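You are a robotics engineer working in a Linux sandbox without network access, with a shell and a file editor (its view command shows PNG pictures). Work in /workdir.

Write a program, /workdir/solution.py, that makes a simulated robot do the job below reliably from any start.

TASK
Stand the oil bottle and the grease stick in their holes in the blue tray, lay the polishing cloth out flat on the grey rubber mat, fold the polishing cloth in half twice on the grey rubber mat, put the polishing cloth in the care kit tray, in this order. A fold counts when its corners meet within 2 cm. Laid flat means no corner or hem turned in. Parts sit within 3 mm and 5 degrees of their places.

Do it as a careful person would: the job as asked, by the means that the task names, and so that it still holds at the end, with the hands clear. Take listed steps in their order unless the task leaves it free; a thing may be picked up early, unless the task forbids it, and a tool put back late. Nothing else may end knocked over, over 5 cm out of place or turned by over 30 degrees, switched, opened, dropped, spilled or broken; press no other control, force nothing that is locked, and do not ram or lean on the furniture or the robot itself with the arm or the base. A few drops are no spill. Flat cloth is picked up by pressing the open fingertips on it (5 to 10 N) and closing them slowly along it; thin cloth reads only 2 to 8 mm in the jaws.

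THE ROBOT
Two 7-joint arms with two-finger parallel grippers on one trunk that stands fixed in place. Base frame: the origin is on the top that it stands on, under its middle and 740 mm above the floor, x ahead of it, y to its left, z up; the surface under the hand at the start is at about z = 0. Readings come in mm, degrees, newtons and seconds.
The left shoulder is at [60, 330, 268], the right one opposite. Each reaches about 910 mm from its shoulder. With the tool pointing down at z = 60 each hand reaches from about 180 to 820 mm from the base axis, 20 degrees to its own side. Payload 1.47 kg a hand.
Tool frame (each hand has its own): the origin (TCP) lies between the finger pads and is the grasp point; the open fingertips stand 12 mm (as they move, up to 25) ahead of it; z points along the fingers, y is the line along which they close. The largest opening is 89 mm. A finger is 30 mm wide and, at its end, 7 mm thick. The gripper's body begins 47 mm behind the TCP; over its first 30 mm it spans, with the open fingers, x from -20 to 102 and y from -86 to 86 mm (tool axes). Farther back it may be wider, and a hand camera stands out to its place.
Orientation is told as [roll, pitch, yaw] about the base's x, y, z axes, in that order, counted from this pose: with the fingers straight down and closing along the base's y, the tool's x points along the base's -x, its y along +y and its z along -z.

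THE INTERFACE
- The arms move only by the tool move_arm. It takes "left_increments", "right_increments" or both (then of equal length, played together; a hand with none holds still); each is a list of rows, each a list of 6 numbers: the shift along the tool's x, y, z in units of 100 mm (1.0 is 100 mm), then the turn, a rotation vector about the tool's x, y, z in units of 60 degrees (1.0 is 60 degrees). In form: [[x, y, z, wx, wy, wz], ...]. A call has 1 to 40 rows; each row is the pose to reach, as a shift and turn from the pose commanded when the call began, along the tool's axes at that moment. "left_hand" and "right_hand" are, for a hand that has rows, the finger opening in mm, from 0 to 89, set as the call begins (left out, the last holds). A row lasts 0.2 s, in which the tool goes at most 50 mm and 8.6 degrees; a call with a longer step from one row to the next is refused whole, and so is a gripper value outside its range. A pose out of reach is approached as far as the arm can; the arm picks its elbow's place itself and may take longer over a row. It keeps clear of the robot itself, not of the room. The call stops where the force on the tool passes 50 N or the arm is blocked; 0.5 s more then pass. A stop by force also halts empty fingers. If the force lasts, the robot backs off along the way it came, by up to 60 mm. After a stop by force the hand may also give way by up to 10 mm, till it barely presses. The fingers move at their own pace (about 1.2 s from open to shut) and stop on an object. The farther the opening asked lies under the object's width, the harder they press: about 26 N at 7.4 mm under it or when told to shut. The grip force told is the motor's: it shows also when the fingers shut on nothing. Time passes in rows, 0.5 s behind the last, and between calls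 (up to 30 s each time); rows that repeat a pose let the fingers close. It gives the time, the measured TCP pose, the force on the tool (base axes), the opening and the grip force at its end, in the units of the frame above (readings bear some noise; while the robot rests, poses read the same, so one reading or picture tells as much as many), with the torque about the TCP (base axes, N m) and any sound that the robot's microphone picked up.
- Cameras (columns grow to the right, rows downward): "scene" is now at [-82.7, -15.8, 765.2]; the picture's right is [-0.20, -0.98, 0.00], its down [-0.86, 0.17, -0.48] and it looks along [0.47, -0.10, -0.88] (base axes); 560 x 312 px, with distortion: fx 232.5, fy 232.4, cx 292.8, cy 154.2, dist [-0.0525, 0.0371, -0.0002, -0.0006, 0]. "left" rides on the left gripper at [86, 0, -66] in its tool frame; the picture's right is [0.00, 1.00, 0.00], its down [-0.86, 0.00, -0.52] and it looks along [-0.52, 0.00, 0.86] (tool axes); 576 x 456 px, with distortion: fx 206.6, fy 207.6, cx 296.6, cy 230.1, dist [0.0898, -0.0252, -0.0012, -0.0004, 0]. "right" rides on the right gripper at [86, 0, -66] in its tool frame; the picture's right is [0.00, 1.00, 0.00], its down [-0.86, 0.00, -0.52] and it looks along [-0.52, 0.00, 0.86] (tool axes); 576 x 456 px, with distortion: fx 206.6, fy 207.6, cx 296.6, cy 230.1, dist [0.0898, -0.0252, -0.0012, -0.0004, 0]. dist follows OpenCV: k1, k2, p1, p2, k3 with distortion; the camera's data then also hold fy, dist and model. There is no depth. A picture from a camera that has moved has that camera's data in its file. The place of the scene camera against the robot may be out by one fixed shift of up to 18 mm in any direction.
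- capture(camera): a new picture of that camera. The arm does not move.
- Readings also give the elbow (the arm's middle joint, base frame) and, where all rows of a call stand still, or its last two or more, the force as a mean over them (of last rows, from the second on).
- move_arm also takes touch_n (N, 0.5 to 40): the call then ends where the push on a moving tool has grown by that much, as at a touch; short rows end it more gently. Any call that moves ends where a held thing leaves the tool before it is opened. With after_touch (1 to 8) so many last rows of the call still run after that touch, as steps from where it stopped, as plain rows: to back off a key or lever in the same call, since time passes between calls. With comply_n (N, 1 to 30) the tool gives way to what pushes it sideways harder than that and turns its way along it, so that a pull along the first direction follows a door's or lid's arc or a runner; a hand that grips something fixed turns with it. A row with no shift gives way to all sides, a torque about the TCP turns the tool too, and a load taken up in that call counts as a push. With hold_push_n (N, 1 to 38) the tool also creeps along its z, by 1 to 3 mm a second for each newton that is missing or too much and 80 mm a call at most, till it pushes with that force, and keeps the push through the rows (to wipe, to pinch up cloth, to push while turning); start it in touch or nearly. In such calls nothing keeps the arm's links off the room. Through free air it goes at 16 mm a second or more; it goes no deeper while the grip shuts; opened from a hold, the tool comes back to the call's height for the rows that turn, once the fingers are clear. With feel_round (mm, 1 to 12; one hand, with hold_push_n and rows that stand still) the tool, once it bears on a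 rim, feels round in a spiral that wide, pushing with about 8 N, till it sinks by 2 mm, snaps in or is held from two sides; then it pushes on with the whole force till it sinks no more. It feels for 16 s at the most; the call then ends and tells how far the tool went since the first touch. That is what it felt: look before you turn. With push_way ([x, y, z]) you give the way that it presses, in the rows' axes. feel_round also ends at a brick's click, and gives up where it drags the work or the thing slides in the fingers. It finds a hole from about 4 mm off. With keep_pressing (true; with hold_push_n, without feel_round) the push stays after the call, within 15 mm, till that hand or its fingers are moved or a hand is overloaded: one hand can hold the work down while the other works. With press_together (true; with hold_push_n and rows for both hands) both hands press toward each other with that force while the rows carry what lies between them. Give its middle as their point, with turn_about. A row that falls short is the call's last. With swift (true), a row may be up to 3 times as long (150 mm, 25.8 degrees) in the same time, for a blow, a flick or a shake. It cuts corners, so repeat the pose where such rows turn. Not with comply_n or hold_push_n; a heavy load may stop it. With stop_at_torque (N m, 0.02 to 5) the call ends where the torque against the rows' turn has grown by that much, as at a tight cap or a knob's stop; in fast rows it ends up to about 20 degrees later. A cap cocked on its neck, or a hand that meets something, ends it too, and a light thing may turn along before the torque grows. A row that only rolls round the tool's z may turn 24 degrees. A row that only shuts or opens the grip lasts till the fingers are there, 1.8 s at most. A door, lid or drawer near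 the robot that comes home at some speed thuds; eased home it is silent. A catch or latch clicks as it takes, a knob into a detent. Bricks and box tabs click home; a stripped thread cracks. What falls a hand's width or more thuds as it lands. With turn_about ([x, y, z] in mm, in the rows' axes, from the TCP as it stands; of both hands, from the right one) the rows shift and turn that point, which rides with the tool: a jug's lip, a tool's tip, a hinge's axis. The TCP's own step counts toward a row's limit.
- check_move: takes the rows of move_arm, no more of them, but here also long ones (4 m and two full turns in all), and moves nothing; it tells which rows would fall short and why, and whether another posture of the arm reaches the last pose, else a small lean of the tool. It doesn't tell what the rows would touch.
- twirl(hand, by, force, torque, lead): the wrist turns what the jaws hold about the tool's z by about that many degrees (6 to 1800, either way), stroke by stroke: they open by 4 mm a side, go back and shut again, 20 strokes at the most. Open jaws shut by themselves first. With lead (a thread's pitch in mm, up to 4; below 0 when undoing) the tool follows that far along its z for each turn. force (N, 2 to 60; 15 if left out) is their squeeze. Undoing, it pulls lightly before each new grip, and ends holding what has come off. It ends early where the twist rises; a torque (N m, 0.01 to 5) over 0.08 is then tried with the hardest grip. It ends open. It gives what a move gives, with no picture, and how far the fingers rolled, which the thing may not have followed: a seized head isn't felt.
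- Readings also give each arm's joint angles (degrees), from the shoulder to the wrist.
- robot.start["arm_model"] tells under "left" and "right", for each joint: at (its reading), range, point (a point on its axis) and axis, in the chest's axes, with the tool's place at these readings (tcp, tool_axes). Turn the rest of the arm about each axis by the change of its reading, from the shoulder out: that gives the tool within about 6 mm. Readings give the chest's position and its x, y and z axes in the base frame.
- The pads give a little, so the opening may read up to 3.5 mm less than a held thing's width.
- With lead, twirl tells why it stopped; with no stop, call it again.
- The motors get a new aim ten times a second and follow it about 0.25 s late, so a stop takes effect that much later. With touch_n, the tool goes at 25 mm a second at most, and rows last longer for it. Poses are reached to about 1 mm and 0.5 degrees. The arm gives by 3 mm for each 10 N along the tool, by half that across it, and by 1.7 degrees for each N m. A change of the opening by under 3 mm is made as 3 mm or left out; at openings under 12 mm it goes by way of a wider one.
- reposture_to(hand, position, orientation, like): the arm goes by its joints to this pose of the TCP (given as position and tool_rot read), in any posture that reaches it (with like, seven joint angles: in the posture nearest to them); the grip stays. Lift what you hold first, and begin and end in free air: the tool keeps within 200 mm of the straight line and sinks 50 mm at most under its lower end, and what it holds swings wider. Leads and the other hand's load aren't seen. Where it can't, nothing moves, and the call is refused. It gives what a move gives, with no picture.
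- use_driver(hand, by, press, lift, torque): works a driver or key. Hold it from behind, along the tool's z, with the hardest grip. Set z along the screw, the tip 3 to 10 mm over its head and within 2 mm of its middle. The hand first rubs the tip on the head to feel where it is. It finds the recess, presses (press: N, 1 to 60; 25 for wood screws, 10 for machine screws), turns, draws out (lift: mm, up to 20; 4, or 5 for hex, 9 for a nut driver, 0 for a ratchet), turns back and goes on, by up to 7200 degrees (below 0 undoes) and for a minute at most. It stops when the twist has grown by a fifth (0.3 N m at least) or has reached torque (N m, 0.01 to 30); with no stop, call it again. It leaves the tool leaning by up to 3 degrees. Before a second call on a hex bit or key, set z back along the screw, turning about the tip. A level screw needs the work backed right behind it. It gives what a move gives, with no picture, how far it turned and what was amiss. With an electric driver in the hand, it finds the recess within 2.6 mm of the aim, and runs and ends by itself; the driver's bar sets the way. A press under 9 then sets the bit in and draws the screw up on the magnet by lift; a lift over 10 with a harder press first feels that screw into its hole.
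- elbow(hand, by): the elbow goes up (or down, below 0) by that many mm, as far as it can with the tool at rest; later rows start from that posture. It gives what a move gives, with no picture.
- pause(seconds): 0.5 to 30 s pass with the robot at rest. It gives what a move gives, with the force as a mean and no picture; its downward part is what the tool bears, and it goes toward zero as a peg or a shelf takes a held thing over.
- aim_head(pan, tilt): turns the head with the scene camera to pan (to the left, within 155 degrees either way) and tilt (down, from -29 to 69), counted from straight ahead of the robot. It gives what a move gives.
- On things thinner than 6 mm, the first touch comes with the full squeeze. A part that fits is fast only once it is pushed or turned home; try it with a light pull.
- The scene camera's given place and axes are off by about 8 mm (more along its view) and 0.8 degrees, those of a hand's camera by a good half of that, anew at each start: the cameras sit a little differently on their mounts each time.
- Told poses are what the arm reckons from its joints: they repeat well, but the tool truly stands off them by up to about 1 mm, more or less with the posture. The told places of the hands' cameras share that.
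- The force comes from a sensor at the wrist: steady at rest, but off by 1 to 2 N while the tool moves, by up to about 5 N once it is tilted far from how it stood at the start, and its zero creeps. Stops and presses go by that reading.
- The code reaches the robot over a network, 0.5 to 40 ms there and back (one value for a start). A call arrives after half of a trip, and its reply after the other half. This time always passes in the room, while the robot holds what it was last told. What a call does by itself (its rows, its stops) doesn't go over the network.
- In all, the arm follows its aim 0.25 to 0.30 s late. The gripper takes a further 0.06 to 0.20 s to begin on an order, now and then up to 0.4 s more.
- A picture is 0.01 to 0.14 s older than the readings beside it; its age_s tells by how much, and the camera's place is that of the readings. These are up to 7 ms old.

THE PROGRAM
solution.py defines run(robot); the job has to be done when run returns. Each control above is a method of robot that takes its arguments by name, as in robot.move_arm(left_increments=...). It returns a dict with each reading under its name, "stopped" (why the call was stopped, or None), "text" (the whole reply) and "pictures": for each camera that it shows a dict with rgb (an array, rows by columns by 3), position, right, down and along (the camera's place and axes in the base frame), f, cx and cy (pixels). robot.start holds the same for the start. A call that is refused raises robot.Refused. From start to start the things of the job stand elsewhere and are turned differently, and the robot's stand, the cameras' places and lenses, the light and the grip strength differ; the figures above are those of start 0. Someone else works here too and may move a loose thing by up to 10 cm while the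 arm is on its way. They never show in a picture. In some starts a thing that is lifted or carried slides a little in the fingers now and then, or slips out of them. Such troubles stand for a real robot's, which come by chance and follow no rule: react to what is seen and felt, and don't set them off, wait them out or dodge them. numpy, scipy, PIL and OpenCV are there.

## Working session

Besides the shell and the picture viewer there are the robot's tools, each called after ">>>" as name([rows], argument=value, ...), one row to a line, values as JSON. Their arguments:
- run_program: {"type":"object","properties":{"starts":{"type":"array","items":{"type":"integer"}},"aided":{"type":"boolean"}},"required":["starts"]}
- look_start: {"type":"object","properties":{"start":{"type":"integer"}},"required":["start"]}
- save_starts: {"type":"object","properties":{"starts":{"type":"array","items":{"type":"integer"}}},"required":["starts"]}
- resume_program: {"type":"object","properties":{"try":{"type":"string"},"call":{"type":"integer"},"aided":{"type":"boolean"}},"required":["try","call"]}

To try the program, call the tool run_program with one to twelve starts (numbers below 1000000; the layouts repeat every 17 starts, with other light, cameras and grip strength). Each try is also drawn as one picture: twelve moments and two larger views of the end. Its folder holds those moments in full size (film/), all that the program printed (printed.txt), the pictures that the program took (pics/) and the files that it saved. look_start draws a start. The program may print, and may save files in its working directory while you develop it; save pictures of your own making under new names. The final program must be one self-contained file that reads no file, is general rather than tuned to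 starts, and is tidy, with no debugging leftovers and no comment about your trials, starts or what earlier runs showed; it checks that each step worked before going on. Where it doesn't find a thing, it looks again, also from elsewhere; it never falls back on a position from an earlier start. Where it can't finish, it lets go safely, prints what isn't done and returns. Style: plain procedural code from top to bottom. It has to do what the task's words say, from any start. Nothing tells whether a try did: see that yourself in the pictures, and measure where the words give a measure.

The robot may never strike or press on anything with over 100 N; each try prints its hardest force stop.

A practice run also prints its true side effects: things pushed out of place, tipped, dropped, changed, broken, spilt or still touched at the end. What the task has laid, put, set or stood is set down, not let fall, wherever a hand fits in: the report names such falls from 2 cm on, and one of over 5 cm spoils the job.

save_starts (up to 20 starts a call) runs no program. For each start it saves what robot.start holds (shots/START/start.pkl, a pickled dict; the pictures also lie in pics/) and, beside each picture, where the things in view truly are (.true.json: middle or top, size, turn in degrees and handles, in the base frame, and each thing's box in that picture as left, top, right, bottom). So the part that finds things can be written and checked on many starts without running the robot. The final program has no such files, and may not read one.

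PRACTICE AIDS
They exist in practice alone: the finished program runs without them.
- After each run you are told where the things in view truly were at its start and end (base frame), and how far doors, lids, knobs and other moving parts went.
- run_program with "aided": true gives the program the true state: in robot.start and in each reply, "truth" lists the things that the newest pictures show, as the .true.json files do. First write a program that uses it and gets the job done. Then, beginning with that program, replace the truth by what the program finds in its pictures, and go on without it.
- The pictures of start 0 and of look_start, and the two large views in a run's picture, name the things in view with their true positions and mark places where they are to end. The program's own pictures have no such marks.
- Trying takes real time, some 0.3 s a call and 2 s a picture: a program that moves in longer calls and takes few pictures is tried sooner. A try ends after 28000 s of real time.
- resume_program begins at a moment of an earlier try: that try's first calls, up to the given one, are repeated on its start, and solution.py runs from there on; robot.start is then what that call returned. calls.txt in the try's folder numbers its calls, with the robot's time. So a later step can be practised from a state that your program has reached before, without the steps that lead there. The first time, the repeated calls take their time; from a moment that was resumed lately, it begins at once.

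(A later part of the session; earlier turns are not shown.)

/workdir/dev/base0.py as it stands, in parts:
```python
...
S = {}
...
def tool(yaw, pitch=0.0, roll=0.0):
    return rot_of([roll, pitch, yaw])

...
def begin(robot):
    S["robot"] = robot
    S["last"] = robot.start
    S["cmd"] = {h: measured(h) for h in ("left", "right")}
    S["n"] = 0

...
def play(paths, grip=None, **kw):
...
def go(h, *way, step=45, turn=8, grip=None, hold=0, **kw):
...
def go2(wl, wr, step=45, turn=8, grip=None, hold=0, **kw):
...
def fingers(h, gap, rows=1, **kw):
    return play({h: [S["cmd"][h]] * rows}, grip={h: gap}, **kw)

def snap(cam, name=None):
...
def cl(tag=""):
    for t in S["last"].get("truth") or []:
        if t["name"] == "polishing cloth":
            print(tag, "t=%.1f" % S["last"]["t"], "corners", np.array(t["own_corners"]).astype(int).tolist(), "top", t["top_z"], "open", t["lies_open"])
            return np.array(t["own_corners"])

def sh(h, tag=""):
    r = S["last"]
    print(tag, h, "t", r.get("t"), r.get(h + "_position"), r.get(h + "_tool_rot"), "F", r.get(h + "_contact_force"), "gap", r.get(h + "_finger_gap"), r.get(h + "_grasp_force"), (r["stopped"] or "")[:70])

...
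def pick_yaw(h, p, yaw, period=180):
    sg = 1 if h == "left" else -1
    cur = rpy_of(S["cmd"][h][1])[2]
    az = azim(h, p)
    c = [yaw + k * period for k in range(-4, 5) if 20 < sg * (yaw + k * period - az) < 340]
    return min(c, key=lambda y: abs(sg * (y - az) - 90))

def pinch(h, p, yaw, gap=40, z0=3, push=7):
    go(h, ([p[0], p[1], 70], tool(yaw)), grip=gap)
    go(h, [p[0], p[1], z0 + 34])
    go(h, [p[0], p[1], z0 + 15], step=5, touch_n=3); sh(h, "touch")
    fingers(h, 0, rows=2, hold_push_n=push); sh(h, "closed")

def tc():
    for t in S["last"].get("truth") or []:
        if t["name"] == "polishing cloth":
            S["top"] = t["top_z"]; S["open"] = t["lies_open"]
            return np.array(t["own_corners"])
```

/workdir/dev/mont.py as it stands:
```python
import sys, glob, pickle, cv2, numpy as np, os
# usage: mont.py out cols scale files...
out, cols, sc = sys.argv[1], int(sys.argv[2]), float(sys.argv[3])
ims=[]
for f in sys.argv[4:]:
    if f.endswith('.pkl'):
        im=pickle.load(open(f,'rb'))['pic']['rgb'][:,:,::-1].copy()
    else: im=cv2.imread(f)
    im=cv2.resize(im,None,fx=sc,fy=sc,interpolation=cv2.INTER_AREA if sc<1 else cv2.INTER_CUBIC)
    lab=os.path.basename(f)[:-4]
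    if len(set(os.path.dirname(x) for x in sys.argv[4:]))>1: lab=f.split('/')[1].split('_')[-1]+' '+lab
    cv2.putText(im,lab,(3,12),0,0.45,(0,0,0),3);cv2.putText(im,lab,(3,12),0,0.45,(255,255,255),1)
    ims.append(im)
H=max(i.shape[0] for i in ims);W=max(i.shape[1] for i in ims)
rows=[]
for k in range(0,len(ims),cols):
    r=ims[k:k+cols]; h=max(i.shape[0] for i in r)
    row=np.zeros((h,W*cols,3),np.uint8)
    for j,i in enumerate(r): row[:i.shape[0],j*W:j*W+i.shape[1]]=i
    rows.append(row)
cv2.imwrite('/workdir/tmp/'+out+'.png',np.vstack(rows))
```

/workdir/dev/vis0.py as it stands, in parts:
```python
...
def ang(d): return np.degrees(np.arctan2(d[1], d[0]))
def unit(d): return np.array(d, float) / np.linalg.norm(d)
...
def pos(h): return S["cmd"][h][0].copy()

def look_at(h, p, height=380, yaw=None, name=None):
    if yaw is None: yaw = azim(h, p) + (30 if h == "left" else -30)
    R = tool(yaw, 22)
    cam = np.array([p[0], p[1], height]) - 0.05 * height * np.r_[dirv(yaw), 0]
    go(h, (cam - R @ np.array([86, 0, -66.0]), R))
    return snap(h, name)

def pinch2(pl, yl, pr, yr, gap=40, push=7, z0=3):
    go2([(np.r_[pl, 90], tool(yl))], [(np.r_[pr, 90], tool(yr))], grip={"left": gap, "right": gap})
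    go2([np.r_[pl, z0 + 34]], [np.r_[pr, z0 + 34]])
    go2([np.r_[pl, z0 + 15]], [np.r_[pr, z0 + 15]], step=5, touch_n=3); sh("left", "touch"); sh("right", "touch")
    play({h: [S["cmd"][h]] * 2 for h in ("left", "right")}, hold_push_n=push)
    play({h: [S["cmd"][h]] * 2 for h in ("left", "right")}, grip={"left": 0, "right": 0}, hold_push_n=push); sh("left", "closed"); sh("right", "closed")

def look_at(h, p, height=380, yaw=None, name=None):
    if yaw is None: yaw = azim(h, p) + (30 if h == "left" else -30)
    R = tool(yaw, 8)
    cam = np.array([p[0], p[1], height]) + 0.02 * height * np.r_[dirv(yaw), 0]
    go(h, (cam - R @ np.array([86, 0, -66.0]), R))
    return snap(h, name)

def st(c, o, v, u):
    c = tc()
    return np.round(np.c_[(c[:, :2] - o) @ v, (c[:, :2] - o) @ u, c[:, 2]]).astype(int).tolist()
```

>>> resume_program(try="runs/006_start0", call=51, aided=true)

```text
start 0: the program ran to its end; ended at 109 s after 18 calls; force stops 0; side effects: none; picture: runs/012_start0/film.png
truly, at the start (base frame, mm): rail oil bottle middle [362.0, -334.0, 47.0], turned -113.0 degrees; grease stick middle [228.0, -424.0, 32.0], turned -62.0 degrees; polishing cloth middle [166.0, -133.0, 21.0], its own corners [[68.0, -195.0, 1.0], [131.0, -88.0, 1.0], [266.0, -163.0, 1.0], [211.0, -272.0, 1.0]], 29% lying open; grey rubber mat top [491.0, 4.0, 3.0], turned 45.0 degrees; care kit tray top [767.0, 223.0, 4.0], turned 45.0 degrees
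truly, at the end (base frame, mm): rail oil bottle middle [362.0, -334.0, 47.0], turned -113.0 degrees; grease stick middle [228.0, -424.0, 32.0], turned -62.0 degrees; polishing cloth middle [433.0, 52.0, 7.0], its own corners [[276.0, -25.0, 12.0], [277.0, 7.0, 21.0], [512.0, 207.0, 4.0], [513.0, 205.0, 10.0]], 46% lying open; grey rubber mat top [491.0, 4.0, 3.0], turned 45.0 degrees; care kit tray top [767.0, 223.0, 4.0], turned 45.0 degrees; care kit tray middle [746.0, 244.0, 15.0], turned 45.0 degrees
start t=79.5 corners [[243, 8, 4], [479, -214, 4], [704, 4, 4], [481, 238, 4]] top 17.0 open 0.99
touch left t 88.5 [483.3, 215.3, 28.3] [0.2, -0.1, 43.7] F [0.1, 0.4, 1.0] gap 46.1 0.1 stopped in row 4 (left hand): the force on the tool changed by as much
touch right t 88.5 [265.8, 6.2, 28.3] [0.1, -0.1, -135.9] F [-0.4, -0.5, 1.7] gap 46.4 0.0 stopped in row 4 (left hand): the force on the tool changed by as much
closed left t 90.9 [486.6, 212.4, 29.9] [-0.8, -0.2, 43.7] F [0.7, -0.5, 0.0] gap 3.2 2.1 stopped in row 1 (right hand): the held thing left the tool; the comma
closed right t 90.9 [267.8, 5.6, 29.9] [0.5, 0.2, -135.8] F [0.4, -0.4, 0.9] gap 2.5 23.0 stopped in row 1 (right hand): the held thing left the tool; the comma
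pinched [[18, 0, 4], [319, 8, 4], [327, 328, 4], [23, 330, 5]] 20.0 0.96
hang [[40, -1, 317], [59, 9, 21], [48, 329, 14], [42, 330, 317]] 333.0 0.11
 left t 94.5 [499.5, 197.7, 342.3] [-0.7, -0.2, 43.8] F [0.2, 0.2, -0.3] gap 3.2 3.6 
 right t 94.5 [280.5, -11.5, 342.7] [0.4, 0.2, -135.8] F [0.4, 0.0, -0.2] gap 2.5 26.1 
half [[245, -1, 131], [25, 24, 21], [44, 330, 4], [246, 330, 131]] 147.0 0.67
down [[58, -2, 17], [25, 24, 21], [44, 330, 4], [59, 331, 19]] 34.0 0.46
 left t 100.2 [512.2, 186.5, 43.7] [-0.7, -0.2, 43.8] F [0.4, -0.2, -0.1] gap 3.2 4.3 
 right t 100.2 [292.5, -24.2, 43.3] [0.4, 0.2, -135.8] F [0.3, -0.2, -0.1] gap 2.5 25.8 
open [[47, 1, 12], [24, 24, 21], [44, 332, 4], [46, 331, 11]] 28.0 0.46
up [[47, 1, 12], [24, 24, 21], [44, 332, 4], [46, 331, 10]] 28.0 0.46
laid [[47, 1, 12], [24, 24, 21], [44, 332, 4], [46, 331, 10]] 28.0 0.46
real 107.17015480995178
```

```bash
cd /workdir; R=$(ls -d runs/* | tail -1); echo $R; python3 dev/mont.py a 3 0.8 $(for r in $R; do ls $r/v*.pkl ; done); tail -1 $R/calls.txt
```

```text
runs/012_start0
69 109.4 s capture
```

View /workdir/tmp/a.png

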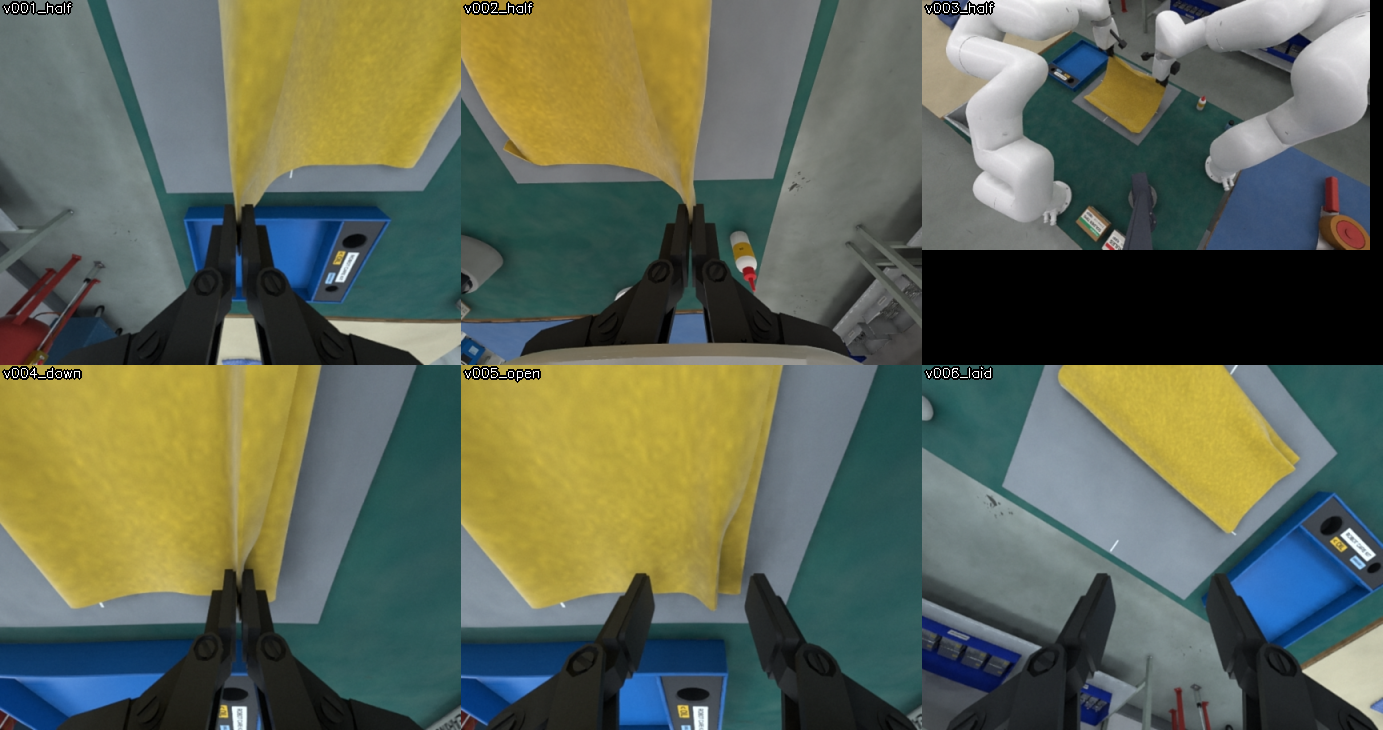

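```bash
cd /workdir/dev
cat > e7.py <<'EOF'
def run(robot):
    begin(robot)
    T=time.time()
    c = cl("start")
    N, L = c[0][:2], c[3][:2]
    u = unit(L - N); v = np.array([u[1], -u[0]])
    def log(tag): print(tag, st(None, N, v, u), S['top'], S['open'])
    def P(s, t, z): return np.r_[N + v * s + u * t, z + 28]
    log("start")
    h = "right"
    yaw = -180
    go(h, (P(300, 30, 150), tool(-90)), (P(320, 18, 60), tool(yaw)), grip=0)
    snap(h, "ridge")
    go(h, P(321, 16, 20))
    go(h, P(321, 16, -10), step=5, touch_n=8); sh(h); log("pressed")
    go(h, P(321, 16, 60), hold=3); log("lifted")
    snap(h, "pressed")
    go(h, P(321, 16, 150), (P(150, -100, 200), tool(-90)))
    h = "left"
    yaw = ang(u)
    for ins, mode in ((30, "pressopen"), (18, "air")):
        c = tc(); o = c[3][:2] - N; s0, t0 = o @ v, o @ u - 14
        go(h, (P(s0 + ins, t0, 120), tool(yaw)))
        pinch(h, P(s0 + ins, t0, 0), yaw, gap=46); log("pinched")
        go(h, P(s0 + ins, t0, 50), step=25); log("lifted")
        if mode == "pressopen":
            go(h, P(s0 + ins - 6, t0, 14), P(s0 + ins, t0, 6), step=10)
            go(h, P(s0 + ins, t0, -10), step=5, touch_n=4); sh(h); log("touched")
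            fingers(h, 50, rows=3, hold_push_n=6); sh(h); log("opened")
        else:
            go(h, P(s0 + ins, t0, 22), step=25)
            fingers(h, 60, rows=3); log("opened")
        go(h, P(s0 + ins, t0, 50), hold=2); log("up")
        snap(h, mode)
    c = tc(); o = c[3][:2] - N; s0, t0 = o @ v, o @ u - 14
    go(h, P(s0 + 4, t0, 30), grip=0, hold=4)
    go(h, P(s0 + 4, t0, -10), step=5, touch_n=4); sh(h); log("pressed tail")
    go(h, pos(h) - np.r_[v * 20, 0], step=8); sh(h); log("dragged")
    go(h, P(s0, t0, 50), hold=2); log("up")
    snap(h, "dragged")
    print("real", time.time()-T)
EOF
cat base0.py vis0.py e7.py > ../solution.py
```

```text
(no output)
```

>>> resume_program(try="runs/006_start0", call=51, aided=true)

```text
start 0: the program ran to its end; ended at 129 s after 33 calls; force stops 0; side effects: ck cloth is still touched; picture: runs/013_start0/film.png
truly, at the start (base frame, mm): rail oil bottle middle [362.0, -334.0, 47.0], turned -113.0 degrees; grease stick middle [228.0, -424.0, 32.0], turned -62.0 degrees; polishing cloth middle [166.0, -133.0, 21.0], its own corners [[68.0, -195.0, 1.0], [131.0, -88.0, 1.0], [266.0, -163.0, 1.0], [211.0, -272.0, 1.0]], 29% lying open; grey rubber mat top [491.0, 4.0, 3.0], turned 45.0 degrees; care kit tray top [767.0, 223.0, 4.0], turned 45.0 degrees
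truly, at the end (base frame, mm): rail oil bottle middle [362.0, -334.0, 47.0], turned -113.0 degrees; grease stick middle [228.0, -424.0, 32.0], turned -62.0 degrees; polishing cloth middle [470.0, 36.0, 10.0], its own corners [[245.0, 14.0, 4.0], [493.0, -190.0, 4.0], [690.0, 63.0, 4.0], [484.0, 234.0, 34.0]], 90% lying open; grey rubber mat top [491.0, 4.0, 3.0], turned 45.0 degrees; care kit tray top [767.0, 223.0, 4.0], turned 45.0 degrees; care kit tray middle [746.0, 244.0, 15.0], turned 45.0 degrees; ball bearing middle [469.0, 623.0, 11.0], turned 52.0 degrees; spare bearing bin middle [445.0, 644.0, 35.0], turned 47.0 degrees
start t=79.5 corners [[243, 8, 4], [479, -214, 4], [704, 4, 4], [481, 238, 4]] top 17.0 open 0.99
start [[0, 0, 4], [324, 15, 4], [323, 329, 4], [0, 331, 4]] 17.0 0.99
 right t 87.5 [479.0, -211.3, 29.4] [0.2, 0.2, -179.9] F [-0.4, -0.2, 1.2] gap 0.0 18.5 stopped in row 6 (right hand): the force on the tool changed by as muc
pressed [[0, 0, 4], [326, 13, 4], [323, 329, 4], [0, 331, 4]] 14.0 0.99
lifted [[0, 0, 4], [328, 11, 4], [323, 329, 4], [0, 331, 4]] 14.0 0.99
touch left t 98.6 [491.0, 205.6, 28.4] [0.0, 0.2, 44.1] F [0.7, -0.1, 1.3] gap 46.1 0.1 stopped in row 4 (left hand): the force on the tool changed by as much
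closed left t 104.4 [492.6, 204.9, 29.4] [-0.2, 0.2, 44.0] F [0.0, -0.9, 7.1] gap 3.6 3.7 
pinched [[0, 0, 4], [329, 12, 4], [318, 334, 4], [14, 333, 4]] 20.0 0.97
lifted [[-1, 4, 4], [325, 21, 4], [306, 341, 4], [23, 332, 32]] 65.0 0.94
 left t 109.1 [489.0, 208.4, 29.8] [0.0, 0.2, 44.1] F [-0.8, 0.6, 0.9] gap 3.2 3.1 stopped in row 2 (left hand): the force on the tool changed by as much
touched [[-2, 5, 4], [325, 21, 4], [306, 341, 4], [11, 333, 4]] 30.0 0.95
 left t 111.1 [489.4, 207.9, 27.3] [-0.1, 0.1, 44.1] F [-1.8, 0.5, 6.2] gap 50.8 1.2 
opened [[-2, 5, 4], [325, 21, 4], [306, 341, 4], [1, 333, 3]] 27.0 0.96
up [[-2, 5, 4], [325, 21, 4], [306, 341, 4], [1, 333, 4]] 29.0 0.96
touch left t 116.5 [484.4, 216.6, 28.5] [0.3, -0.2, 44.1] F [0.6, 0.4, 1.3] gap 46.1 0.1 stopped in row 3 (left hand): the force on the tool changed by as much
closed left t 118.5 [487.5, 215.0, 29.5] [-0.1, -0.2, 43.9] F [2.0, -2.5, 6.5] gap 2.5 26.3 
pinched [[-2, 5, 4], [325, 21, 4], [305, 342, 4], [7, 334, 4]] 28.0 0.95
lifted [[-2, 5, 4], [321, 29, 4], [292, 349, 4], [8, 332, 33]] 63.0 0.93
opened [[-3, 6, 4], [321, 29, 4], [292, 349, 4], [8, 333, 4]] 35.0 0.93
up [[-3, 6, 4], [321, 29, 4], [292, 349, 4], [8, 333, 4]] 35.0 0.93
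 left t 126.9 [479.1, 222.5, 35.6] [0.5, -0.1, 44.0] F [0.2, 0.1, 1.2] gap 2.2 24.2 stopped in row 6 (left hand): the force on the tool changed by as much
pressed tail [[-3, 6, 4], [321, 29, 4], [292, 349, 4], [-5, 332, 4]] 29.0 0.94
 left t 128.1 [464.5, 236.1, 35.6] [0.3, 0.0, 44.0] F [0.7, -0.9, 0.7] gap 2.2 25.5 
dragged [[-2, 5, 4], [317, 41, 4], [271, 360, 4], [-24, 331, 1]] 31.0 0.92
up [[-3, 6, 4], [316, 42, 4], [271, 360, 4], [5, 330, 33]] 59.0 0.9
real 160.44744443893433
```

```bash
cd /workdir; R=$(ls -d runs/* | tail -1); echo $R; python3 dev/mont.py a 3 0.8 $(for r in $R; do ls $r/v*.pkl ; done); tail -1 $R/calls.txt
```

```text
runs/013_start0
84 129.5 s capture
```

View /workdir/tmp/a.png

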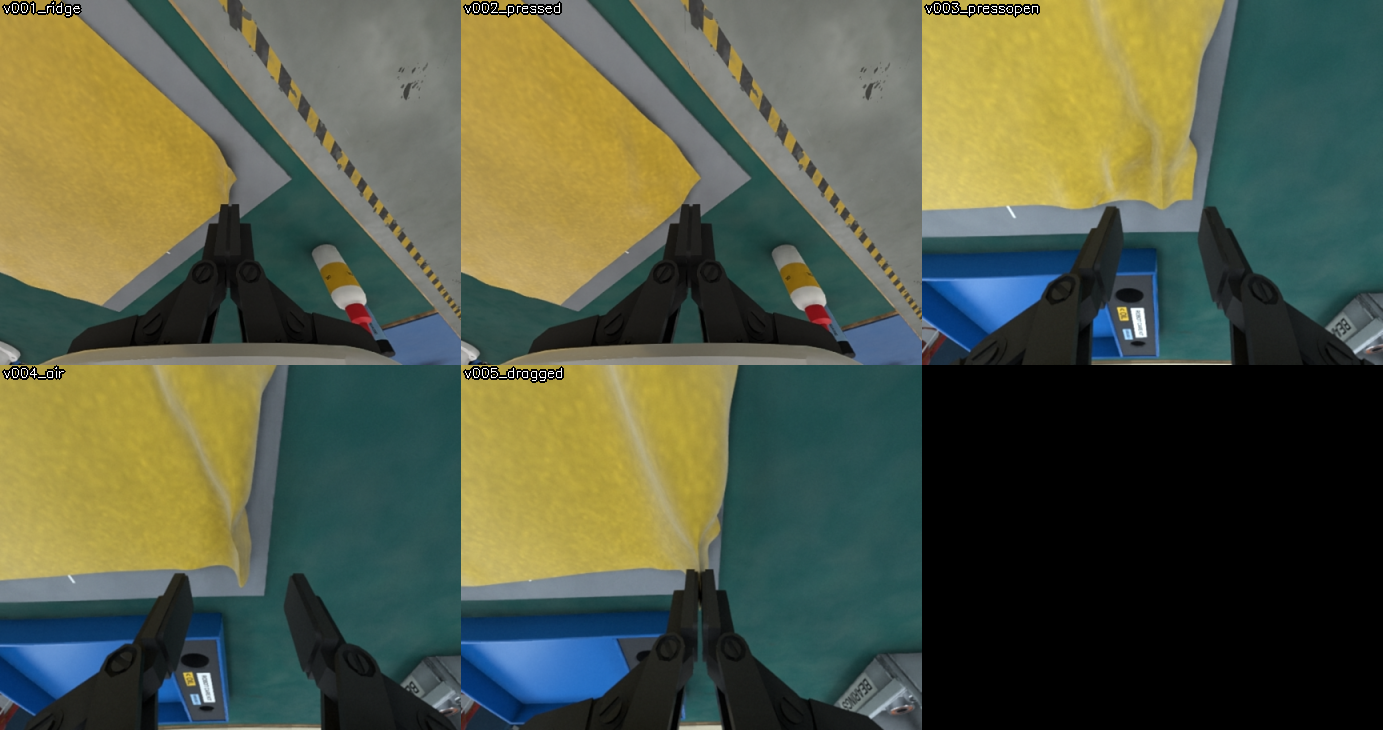

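```bash
cd /workdir/dev
cat >> vis0.py <<'EOF'

def pat2(pl, pr, z0=3):
    go2([np.r_[pos("left")[:2], z0 + 70]], [np.r_[pos("right")[:2], z0 + 70]])
    go2([np.r_[pl, z0 + 70]], [np.r_[pr, z0 + 70]], grip={"left": 0, "right": 0}, hold=3)
    go2([np.r_[pl, z0 + 50]], [np.r_[pr, z0 + 50]])
    go2([np.r_[pl, z0 + 20]], [np.r_[pr, z0 + 20]], step=5, touch_n=5); sh("left", "pat"); sh("right", "pat")
    go2([np.r_[pl, z0 + 80]], [np.r_[pr, z0 + 80]])

def dists(c):
    return [int(round(np.linalg.norm(c[i] - c[j]))) for i in range(4) for j in range(i)]
EOF
cat > e8.py <<'EOF'
def run(robot):
    begin(robot)
    T=time.time()
    c = cl("start")
    N, L = c[0][:2], c[3][:2]
    u = unit(L - N); v = np.array([u[1], -u[0]])
    def log(tag): print(tag, st(None, N, v, u), S['top'], S['open'])
    go("right", ([450, -200, 150], tool(-90)))
    go2([(np.r_[c[2][:2] - [12, 0], 100], tool(90))], [(np.r_[c[1][:2], 100], tool(-180))])
    pat2(c[2][:2] - [12, 0], c[1][:2]); log("patted")
    gap, ins = 44, 18
    pl, pr = L + unit(v - u) * ins, N + unit(v + u) * ins
    yl = pick_yaw("left", pl, ang(v - u) + 90); yr = pick_yaw("right", pr, ang(v + u) + 90)
    if yl < 90: yl += 180
    go2([(np.r_[pl, 150], tool(yl))], [(np.r_[pr, 150], tool(yr))])
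    pinch2(pl, yl, pr, yr, gap); log("pinched")
    def at(s, z, w=0): return np.r_[L + v * s - u * (16 - w), z + 28], np.r_[N + v * s + u * (16 - w), z + 28]
    def path(*w, **kw):
        w = [at(*x) for x in w]
        go2([x[0] for x in w], [x[1] for x in w], **kw)
    path((80, 160), (120, 325), (70, 325), step=40, hold=2); log("hang"); sh("left"); sh("right")
    path((70, 310), (120, 275), (270, 135), step=30, hold=1); log("half")
    snap("left", "half"); snap("right", "half")
    c = tc(); se = ((c[1][:2] + c[2][:2]) / 2 - N) @ v
    path((se + 120, 115), (se + 60, 65), (se + 14, 22), (se + 16, 12), step=30, hold=1); log("down"); sh("left"); sh("right")
    go2([pos("left")], [pos("right")], grip={"left": 50, "right": 50}, hold=3); log("open")
    a, b = pos("left"), pos("right")
    go2([a + [0, 0, 40]], [b + [0, 0, 40]]); log("up")
    snap("left", "open"); snap("right", "open")
    pat2(a[:2], b[:2], 6); log("patted")
    snap("left", "pat"); snap("right", "pat")
    go2([(pos("left") + [-100, 200, 200], tool(90))], [pos("right") + [0, -150, 200]]); log("up")
    look_at("left", [480, 0], 330, name="laid"); log("laid")
    print("real", time.time()-T)
EOF
cat base0.py vis0.py e8.py > ../solution.py
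```

```text
(no output)
```

>>> resume_program(try="runs/006_start0", call=51, aided=true)

```text
start 0: the program ran to its end; ended at 134 s after 32 calls; force stops 0; side effects: none; picture: runs/014_start0/film.png
truly, at the start (base frame, mm): rail oil bottle middle [362.0, -334.0, 47.0], turned -113.0 degrees; grease stick middle [228.0, -424.0, 32.0], turned -62.0 degrees; polishing cloth middle [166.0, -133.0, 21.0], its own corners [[68.0, -195.0, 1.0], [131.0, -88.0, 1.0], [266.0, -163.0, 1.0], [211.0, -272.0, 1.0]], 29% lying open; grey rubber mat top [491.0, 4.0, 3.0], turned 45.0 degrees; care kit tray top [767.0, 223.0, 4.0], turned 45.0 degrees
truly, at the end (base frame, mm): rail oil bottle middle [362.0, -334.0, 47.0], turned -113.0 degrees; grease stick middle [228.0, -424.0, 32.0], turned -62.0 degrees; polishing cloth middle [453.0, 16.0, 7.0], its own corners [[283.0, -39.0, 5.0], [286.0, -44.0, 6.0], [506.0, 185.0, 4.0], [516.0, 183.0, 4.0]], 50% lying open; grey rubber mat top [491.0, 4.0, 3.0], turned 45.0 degrees; care kit tray top [767.0, 223.0, 4.0], turned 45.0 degrees; care kit tray middle [746.0, 244.0, 15.0], turned 45.0 degrees
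start t=79.5 corners [[243, 8, 4], [479, -214, 4], [704, 4, 4], [481, 238, 4]] top 17.0 open 0.99
pat left t 92.5 [690.5, 3.5, 29.5] [0.1, -0.3, 89.8] F [1.2, -0.1, 1.2] gap 0.0 20.7 stopped in row 6 (left hand): the force on the tool changed by as much
pat right t 92.5 [479.3, -213.9, 30.7] [0.1, 0.3, -179.8] F [0.2, 0.1, 0.5] gap 0.0 18.7 stopped in row 6 (left hand): the force on the tool changed by as much
patted [[0, 0, 4], [324, 15, 4], [324, 332, 4], [0, 331, 4]] 15.0 0.99
touch left t 100.0 [481.0, 219.6, 27.8] [0.4, -0.2, 179.1] F [-0.7, 0.9, 1.8] gap 43.6 0.0 stopped in row 4 (left hand): the force on the tool changed by as much
touch right t 100.0 [262.0, 8.0, 28.9] [-0.2, -0.1, -91.4] F [0.1, -0.2, 0.0] gap 43.6 0.1 stopped in row 4 (left hand): the force on the tool changed by as much
closed left t 106.9 [482.5, 216.1, 29.1] [0.7, 0.1, 179.1] F [0.2, -4.2, 6.7] gap 2.5 10.2 
closed right t 106.9 [265.0, 10.1, 29.6] [0.5, 0.3, -91.2] F [4.0, 0.1, 7.6] gap 2.9 7.8 
pinched [[15, 17, 4], [320, 12, 4], [327, 330, 4], [17, 316, 5]] 16.0 0.98
hang [[72, 15, 323], [76, -4, 33], [72, 315, 15], [69, 313, 323]] 333.0 0.16
 left t 110.2 [516.6, 176.4, 347.7] [0.3, -0.2, 179.4] F [0.5, -0.2, -0.1] gap 2.5 10.0 
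 right t 110.2 [303.9, -31.7, 348.3] [-0.1, -0.1, -91.0] F [0.5, -0.2, 0.1] gap 2.5 6.3 
half [[270, 13, 131], [69, -2, 8], [61, 315, 4], [268, 314, 132]] 142.0 0.64
down [[80, 11, 10], [69, -2, 7], [55, 314, 4], [77, 315, 11]] 25.0 0.49
 left t 116.1 [523.5, 172.0, 35.4] [0.1, -0.2, 179.2] F [-1.3, -1.3, 0.8] gap 2.5 10.3 
 right t 116.1 [307.7, -40.6, 35.4] [0.0, 0.0, -91.1] F [1.7, 1.5, 0.8] gap 2.5 6.3 
open [[67, -5, 9], [68, -4, 8], [55, 311, 4], [70, 317, 4]] 24.0 0.5
up [[66, -4, 9], [67, -5, 8], [55, 311, 4], [68, 317, 4]] 23.0 0.5
pat left t 124.8 [524.6, 172.0, 30.1] [0.1, 0.0, 179.3] F [0.4, 0.0, 1.8] gap 0.0 21.0 stopped in row 6 (right hand): the force on the tool changed by as muc
pat right t 124.8 [308.2, -41.0, 30.7] [-0.3, -0.1, -91.1] F [0.2, 0.2, 2.5] gap 0.0 19.6 stopped in row 6 (right hand): the force on the tool changed by as muc
patted [[62, -4, 5], [67, -5, 6], [55, 312, 4], [64, 318, 4]] 23.0 0.5
up [[62, -4, 5], [67, -5, 6], [55, 312, 4], [64, 318, 4]] 23.0 0.5
laid [[62, -4, 5], [67, -5, 6], [55, 312, 4], [64, 318, 4]] 23.0 0.5
real 170.91581225395203
```

```bash
cd /workdir; R=$(ls -d runs/* | tail -1); echo $R; python3 dev/mont.py a 4 0.8 $(for r in $R; do ls $r/v*.pkl ; done); tail -1 $R/calls.txt
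```

```text
runs/014_start0
83 133.6 s capture
```

View /workdir/tmp/a.png

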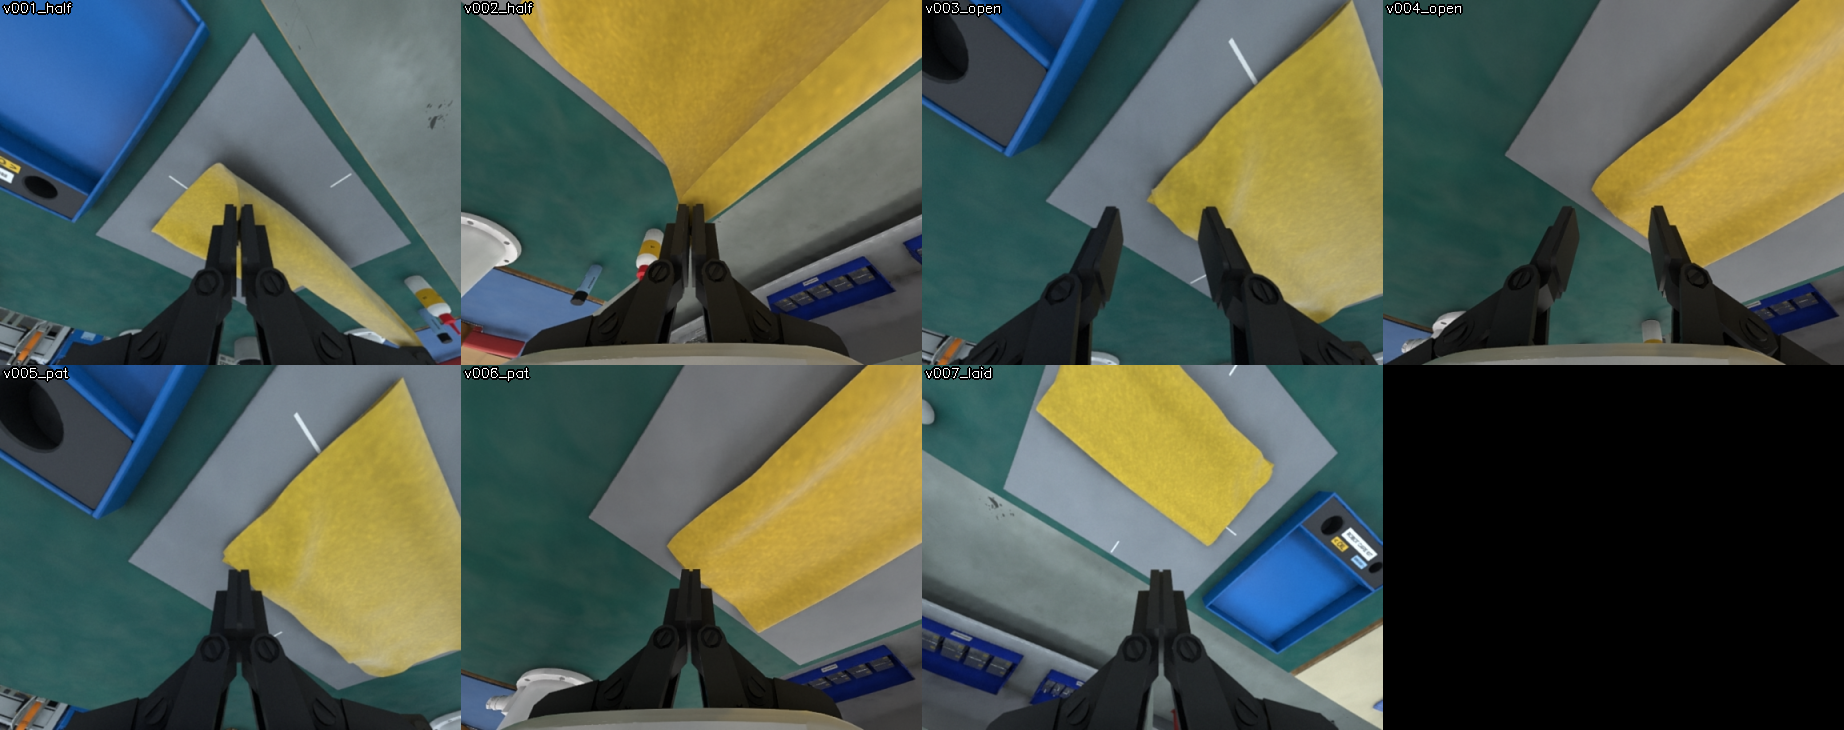

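```bash
cd /workdir/dev
cat > e9.py <<'EOF'
def run(robot):
    begin(robot)
    T=time.time()
    c = cl("start")
    u = unit(c[3][:2] + c[2][:2] - c[0][:2] - c[1][:2]); v = np.array([u[1], -u[0]])
    O = (c[2][:2] + c[3][:2]) / 2
    def log(tag): print(tag, st(None, O, v, u), S['top'], S['open'], dists(tc()))
    def P(s, t, z): return np.r_[O + v * s + u * t, z + 28]
    h = "left"
    s0 = 80
    yaw = pick_yaw(h, O, ang(u) + 90)
    go(h, (P(s0, -20, 120), tool(yaw)))
    pinch(h, P(s0, -20, 0), yaw, gap=50, z0=5); log("pinched")
    go(h, P(s0, -80, 160), P(s0, -120, 325), P(s0, -80, 325), step=40, hold=2); log("hang")
    snap("scene", "hang"); snap(h, "hang")
    go(h, P(s0, -80, 305), P(s0, -130, 270), P(s0, -275, 135), step=30, hold=1); log("half")
    snap(h, "half")
    c = tc(); m = (c[0][:2] + c[1][:2]) / 2 - O; te = m @ u; s1 = m @ v + 80
    go(h, P(s1, te - 120, 115), P(s1, te - 60, 65), P(s1, te - 18, 25), P(s1, te - 20, 15), step=30, hold=1); log("down"); sh(h)
    fingers(h, 56, rows=3); log("open")
    a = pos(h)
    go(h, a + [0, 0, 50]); snap(h, "open")
    fingers(h, 0, rows=2)
    go(h, np.r_[a[:2], 55]); go(h, np.r_[a[:2], 25], step=5, touch_n=5); sh(h); log("pat")
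    go(h, np.r_[a[:2], 100])
    look_at("left", [480, 0], 250, name="laid"); log("laid")
    print("real", time.time()-T)
EOF
cat base0.py vis0.py e9.py > ../solution.py
```

```text
(no output)
```

>>> resume_program(try="runs/014_start0", call=83, aided=true)

```text
start 0: the program ran to its end; ended at 168 s after 20 calls; force stops 0; side effects: none; picture: runs/015_start0/film.png
truly, at the start (base frame, mm): rail oil bottle middle [362.0, -334.0, 47.0], turned -113.0 degrees; grease stick middle [228.0, -424.0, 32.0], turned -62.0 degrees; polishing cloth middle [166.0, -133.0, 21.0], its own corners [[68.0, -195.0, 1.0], [131.0, -88.0, 1.0], [266.0, -163.0, 1.0], [211.0, -272.0, 1.0]], 29% lying open; grey rubber mat top [491.0, 4.0, 3.0], turned 45.0 degrees; care kit tray top [767.0, 223.0, 4.0], turned 45.0 degrees
truly, at the end (base frame, mm): rail oil bottle middle [362.0, -334.0, 47.0], turned -113.0 degrees; grease stick middle [228.0, -424.0, 32.0], turned -62.0 degrees; polishing cloth middle [481.0, -3.0, 13.0], its own corners [[480.0, 118.0, 9.0], [456.0, 36.0, 4.0], [502.0, 35.0, 10.0], [479.0, 66.0, 7.0]], 25% lying open; grey rubber mat top [491.0, 4.0, 3.0], turned 45.0 degrees; care kit tray top [767.0, 223.0, 4.0], turned 45.0 degrees; care kit tray middle [746.0, 244.0, 15.0], turned 45.0 degrees
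start t=133.6 corners [[283, -39, 5], [286, -44, 6], [506, 185, 4], [516, 183, 4]] top 23.0 open 0.5
touch left t 141.0 [553.7, 112.4, 28.8] [-0.1, 0.3, 135.1] F [0.6, -0.4, 0.7] gap 49.7 0.2 stopped in row 4 (left hand): the force on the tool changed by as much
closed left t 146.8 [554.8, 111.1, 30.2] [0.0, 0.3, 134.9] F [-1.1, -0.4, 6.9] gap 3.6 7.2 
pinched [[-9, -298, 4], [4, -319, 13], [-4, -2, 4], [10, 9, 4]] 40.0 0.44 [26, 296, 317, 308, 328, 17]
hang [[21, -71, 34], [65, -143, 4], [132, -78, 117], [11, -59, 299]] 338.0 0.13 [89, 139, 146, 265, 311, 219]
half [[26, -69, 9], [67, -143, 4], [98, -117, 17], [11, -264, 104]] 148.0 0.27 [85, 87, 42, 218, 167, 191]
down [[26, -69, 9], [67, -143, 4], [100, -119, 10], [55, -119, 10]] 44.0 0.23 [85, 89, 41, 58, 27, 45]
 left t 155.6 [510.0, 7.5, 38.4] [0.1, 0.2, 135.0] F [0.5, 0.4, 0.6] gap 2.9 5.2 
open [[25, -69, 9], [67, -143, 4], [99, -112, 10], [58, -114, 7]] 48.0 0.25 [85, 86, 45, 56, 31, 42]
 left t 163.0 [511.2, 6.7, 34.6] [0.1, 0.2, 134.9] F [-0.2, 0.4, 2.2] gap 0.0 21.5 stopped in row 6 (left hand): the force on the tool changed by as much
pat [[25, -69, 9], [66, -143, 4], [99, -112, 8], [62, -105, 10]] 48.0 0.25 [86, 86, 46, 52, 39, 38]
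laid [[25, -69, 9], [66, -143, 4], [99, -112, 10], [61, -106, 7]] 49.0 0.25 [86, 86, 46, 52, 38, 39]
real 147.57437777519226
```

```bash
cd /workdir; R=$(ls -d runs/* | tail -1); echo $R; python3 dev/mont.py a 3 0.8 $(for r in $R; do ls $r/v*.pkl ; done); tail -1 $R/calls.txt
```

```text
runs/015_start0
103 168.2 s capture
```

View /workdir/tmp/a.png

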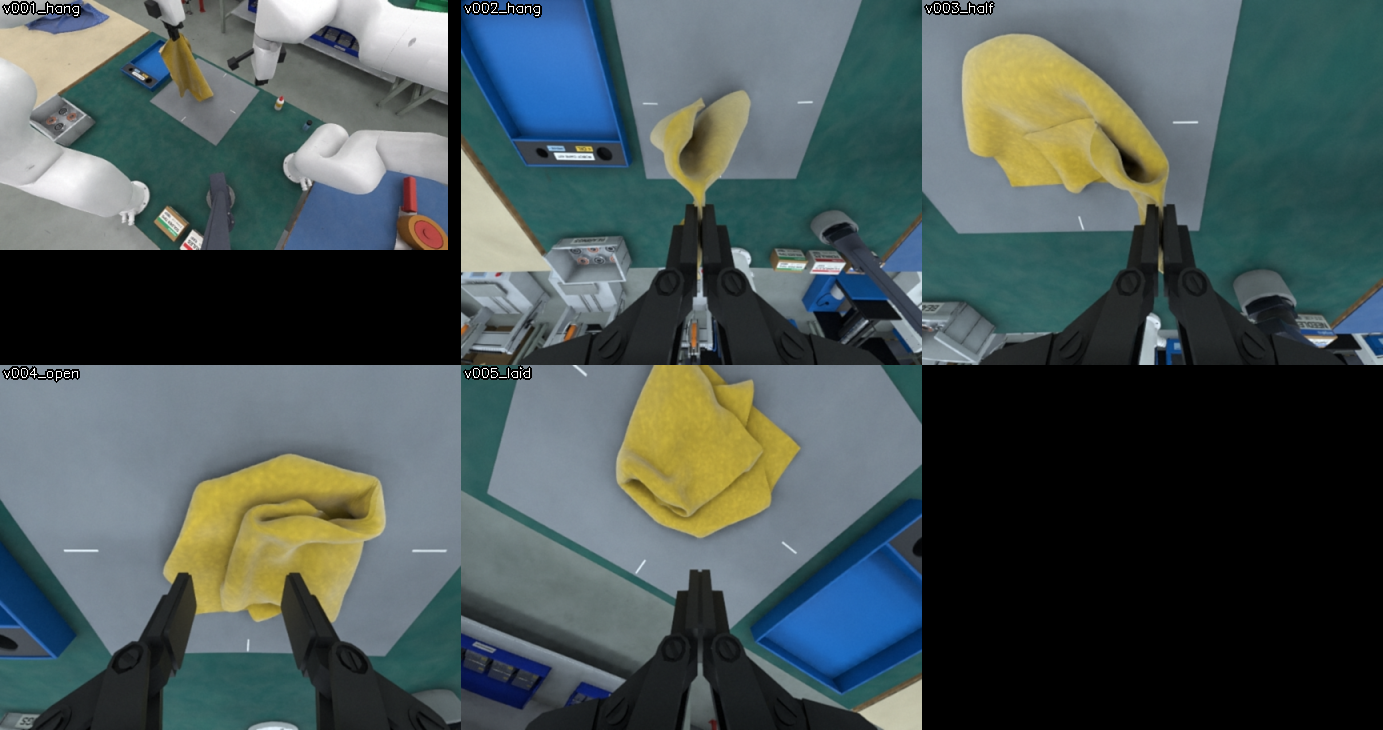

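```bash
cd /workdir/dev; cat > e10.py <<'EOF'
def trial(h, ks, kind, gap, ins, lat, push, tilt, u, v):
    c = tc()
    o = c[list(ks)][:, :2].mean(0)
    w = -u if h == "left" else u
    if kind == "end": d = w; p = o + w * ins + v * lat
    elif kind == "long": d = v; p = o + v * ins + w * lat
    else: d = unit(v + w); p = o + d * ins
    yaw = pick_yaw(h, p, ang(d) + 90)
    R = Rot.from_rotvec(np.radians(tilt) * np.array([d[1], -d[0], 0])).as_matrix() @ tool(yaw)
    def rel_c():
        c = tc()[list(ks)]; return np.round(np.c_[(c[:, :2] - o) @ v, (c[:, :2] - o) @ w, c[:, 2]]).astype(int).tolist()
    a0 = rel_c()
    go(h, (np.r_[p, 120], R), np.r_[p, 42], grip=gap)
    go(h, np.r_[p, 10], step=5, touch_n=3)
    r = play({h: [S["cmd"][h]] * 2}, hold_push_n=push); z0 = r[h + "_position"][2]; t1 = r["t"]; tq = r[h + "_torque"]
    r = fingers(h, 0, rows=2, hold_push_n=push); t2 = r["t"]
    g = r[h + "_finger_gap"]; a = rel_c(); z1 = r[h + "_position"][2]
    r = go(h, np.r_[p + d * 15, 28 + 60], step=25); b = rel_c()
    print("%s %s gap %d ins %d lat %d push %d tilt %d | z %.1f %.1f tq %s dt %.1f gap %.1f %.1f before %s closed %s lifted %s" % (h, kind, gap, ins, lat, push, tilt, z0, z1, tq, t2 - t1, g, r[h + "_finger_gap"], a0, a, b))
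    snap(h, "lifted")

def run(robot):
    begin(robot)
    c = tc()
    u = unit(c[3][:2] + c[2][:2] - c[0][:2] - c[1][:2]); v = np.array([u[1], -u[0]])
    go("left", [500, 200, 200])
    for t in TRIALS:
        trial(t[0], (2, 3) if t[0] == "left" else (0, 1), *t[1:], u, v)
EOF
(cat base0.py vis0.py e10.py; echo 'TRIALS=[("left","end",46,18,16,7,3),("right","diag",46,22,0,10,0)]') > ../solution.py
```

```text
(no output)
```

>>> resume_program(try="runs/014_start0", call=83, aided=true)

```text
start 0: the program ran to its end; ended at 156 s after 13 calls; force stops 0; side effects: ck cloth is still touched; picture: runs/016_start0/film.png
truly, at the start (base frame, mm): rail oil bottle middle [362.0, -334.0, 47.0], turned -113.0 degrees; grease stick middle [228.0, -424.0, 32.0], turned -62.0 degrees; polishing cloth middle [166.0, -133.0, 21.0], its own corners [[68.0, -195.0, 1.0], [131.0, -88.0, 1.0], [266.0, -163.0, 1.0], [211.0, -272.0, 1.0]], 29% lying open; grey rubber mat top [491.0, 4.0, 3.0], turned 45.0 degrees; care kit tray top [767.0, 223.0, 4.0], turned 45.0 degrees
truly, at the end (base frame, mm): rail oil bottle middle [362.0, -334.0, 47.0], turned -113.0 degrees; grease stick middle [228.0, -424.0, 32.0], turned -62.0 degrees; polishing cloth middle [450.0, 19.0, 14.0], its own corners [[320.0, -35.0, 66.0], [320.0, -42.0, 56.0], [506.0, 183.0, 4.0], [510.0, 186.0, 4.0]], 47% lying open; grey rubber mat top [491.0, 4.0, 3.0], turned 45.0 degrees; care kit tray middle [746.0, 244.0, 15.0], turned 45.0 degrees; parts box middle [-51.0, 180.0, 23.0], turned 43.0 degrees
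left end gap 46 ins 18 lat 16 push 7 tilt 3 | z 39.3 33.0 tq [-0.12, 0.09, 0.01] dt 1.5 gap 0.0 0.0 before [[-4, 3, 4], [4, -3, 4]] closed [[-4, 5, 4], [8, -15, 4]] lifted [[-4, 5, 4], [8, -15, 4]]
right diag gap 46 ins 22 lat 0 push 10 tilt 0 | z 27.7 30.3 tq [-0.09, -0.09, -0.06] dt 5.8 gap 3.6 3.2 before [[-3, 2, 5], [3, -2, 6]] closed [[14, 21, 14], [19, 15, 4]] lifted [[24, 24, 66], [29, 19, 56]]
```

```bash
cd /workdir/dev; (cat base0.py vis0.py e10.py; echo 'TRIALS=[("left","end",50,35,20,10,0),("right","end",60,20,16,14,2)]') > ../solution.py
```

```text
(no output)
```

>>> resume_program(try="runs/014_start0", call=83, aided=true)

```text
start 0: the program ran to its end; ended at 157 s after 13 calls; force stops 0; side effects: ck cloth is still touched; picture: runs/017_start0/film.png
truly, at the start (base frame, mm): rail oil bottle middle [362.0, -334.0, 47.0], turned -113.0 degrees; grease stick middle [228.0, -424.0, 32.0], turned -62.0 degrees; polishing cloth middle [166.0, -133.0, 21.0], its own corners [[68.0, -195.0, 1.0], [131.0, -88.0, 1.0], [266.0, -163.0, 1.0], [211.0, -272.0, 1.0]], 29% lying open; grey rubber mat top [491.0, 4.0, 3.0], turned 45.0 degrees; care kit tray top [767.0, 223.0, 4.0], turned 45.0 degrees
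truly, at the end (base frame, mm): rail oil bottle middle [362.0, -334.0, 47.0], turned -113.0 degrees; grease stick middle [228.0, -424.0, 32.0], turned -62.0 degrees; polishing cloth middle [445.0, 25.0, 25.0], its own corners [[299.0, 5.0, 64.0], [309.0, -14.0, 35.0], [511.0, 190.0, 4.0], [467.0, 134.0, 29.0]], 43% lying open; grey rubber mat top [491.0, 4.0, 3.0], turned 45.0 degrees; care kit tray middle [746.0, 244.0, 15.0], turned 45.0 degrees; parts box middle [-51.0, 180.0, 23.0], turned 43.0 degrees
left end gap 50 ins 35 lat 20 push 10 tilt 0 | z 36.4 30.9 tq [-0.03, 0.03, 0.0] dt 2.2 gap 2.5 2.5 before [[-4, 3, 4], [4, -3, 4]] closed [[-6, 3, 4], [6, 6, 6]] lifted [[-5, -1, 4], [4, 66, 29]]
right end gap 60 ins 20 lat 16 push 14 tilt 2 | z 25.9 30.2 tq [-0.39, 0.28, -0.05] dt 5.8 gap 4.3 3.6 before [[-11, 7, 4], [11, -7, 12]] closed [[-11, 29, 18], [9, 13, 4]] lifted [[-11, 28, 64], [10, 21, 35]]
```

```bash
cd /workdir; R=$(ls -d runs/* | tail -2); echo $R; python3 dev/mont.py a 4 0.7 $(for r in $R; do ls $r/v*.pkl ; done)
```

```text
runs/016_start0 runs/017_start0
```

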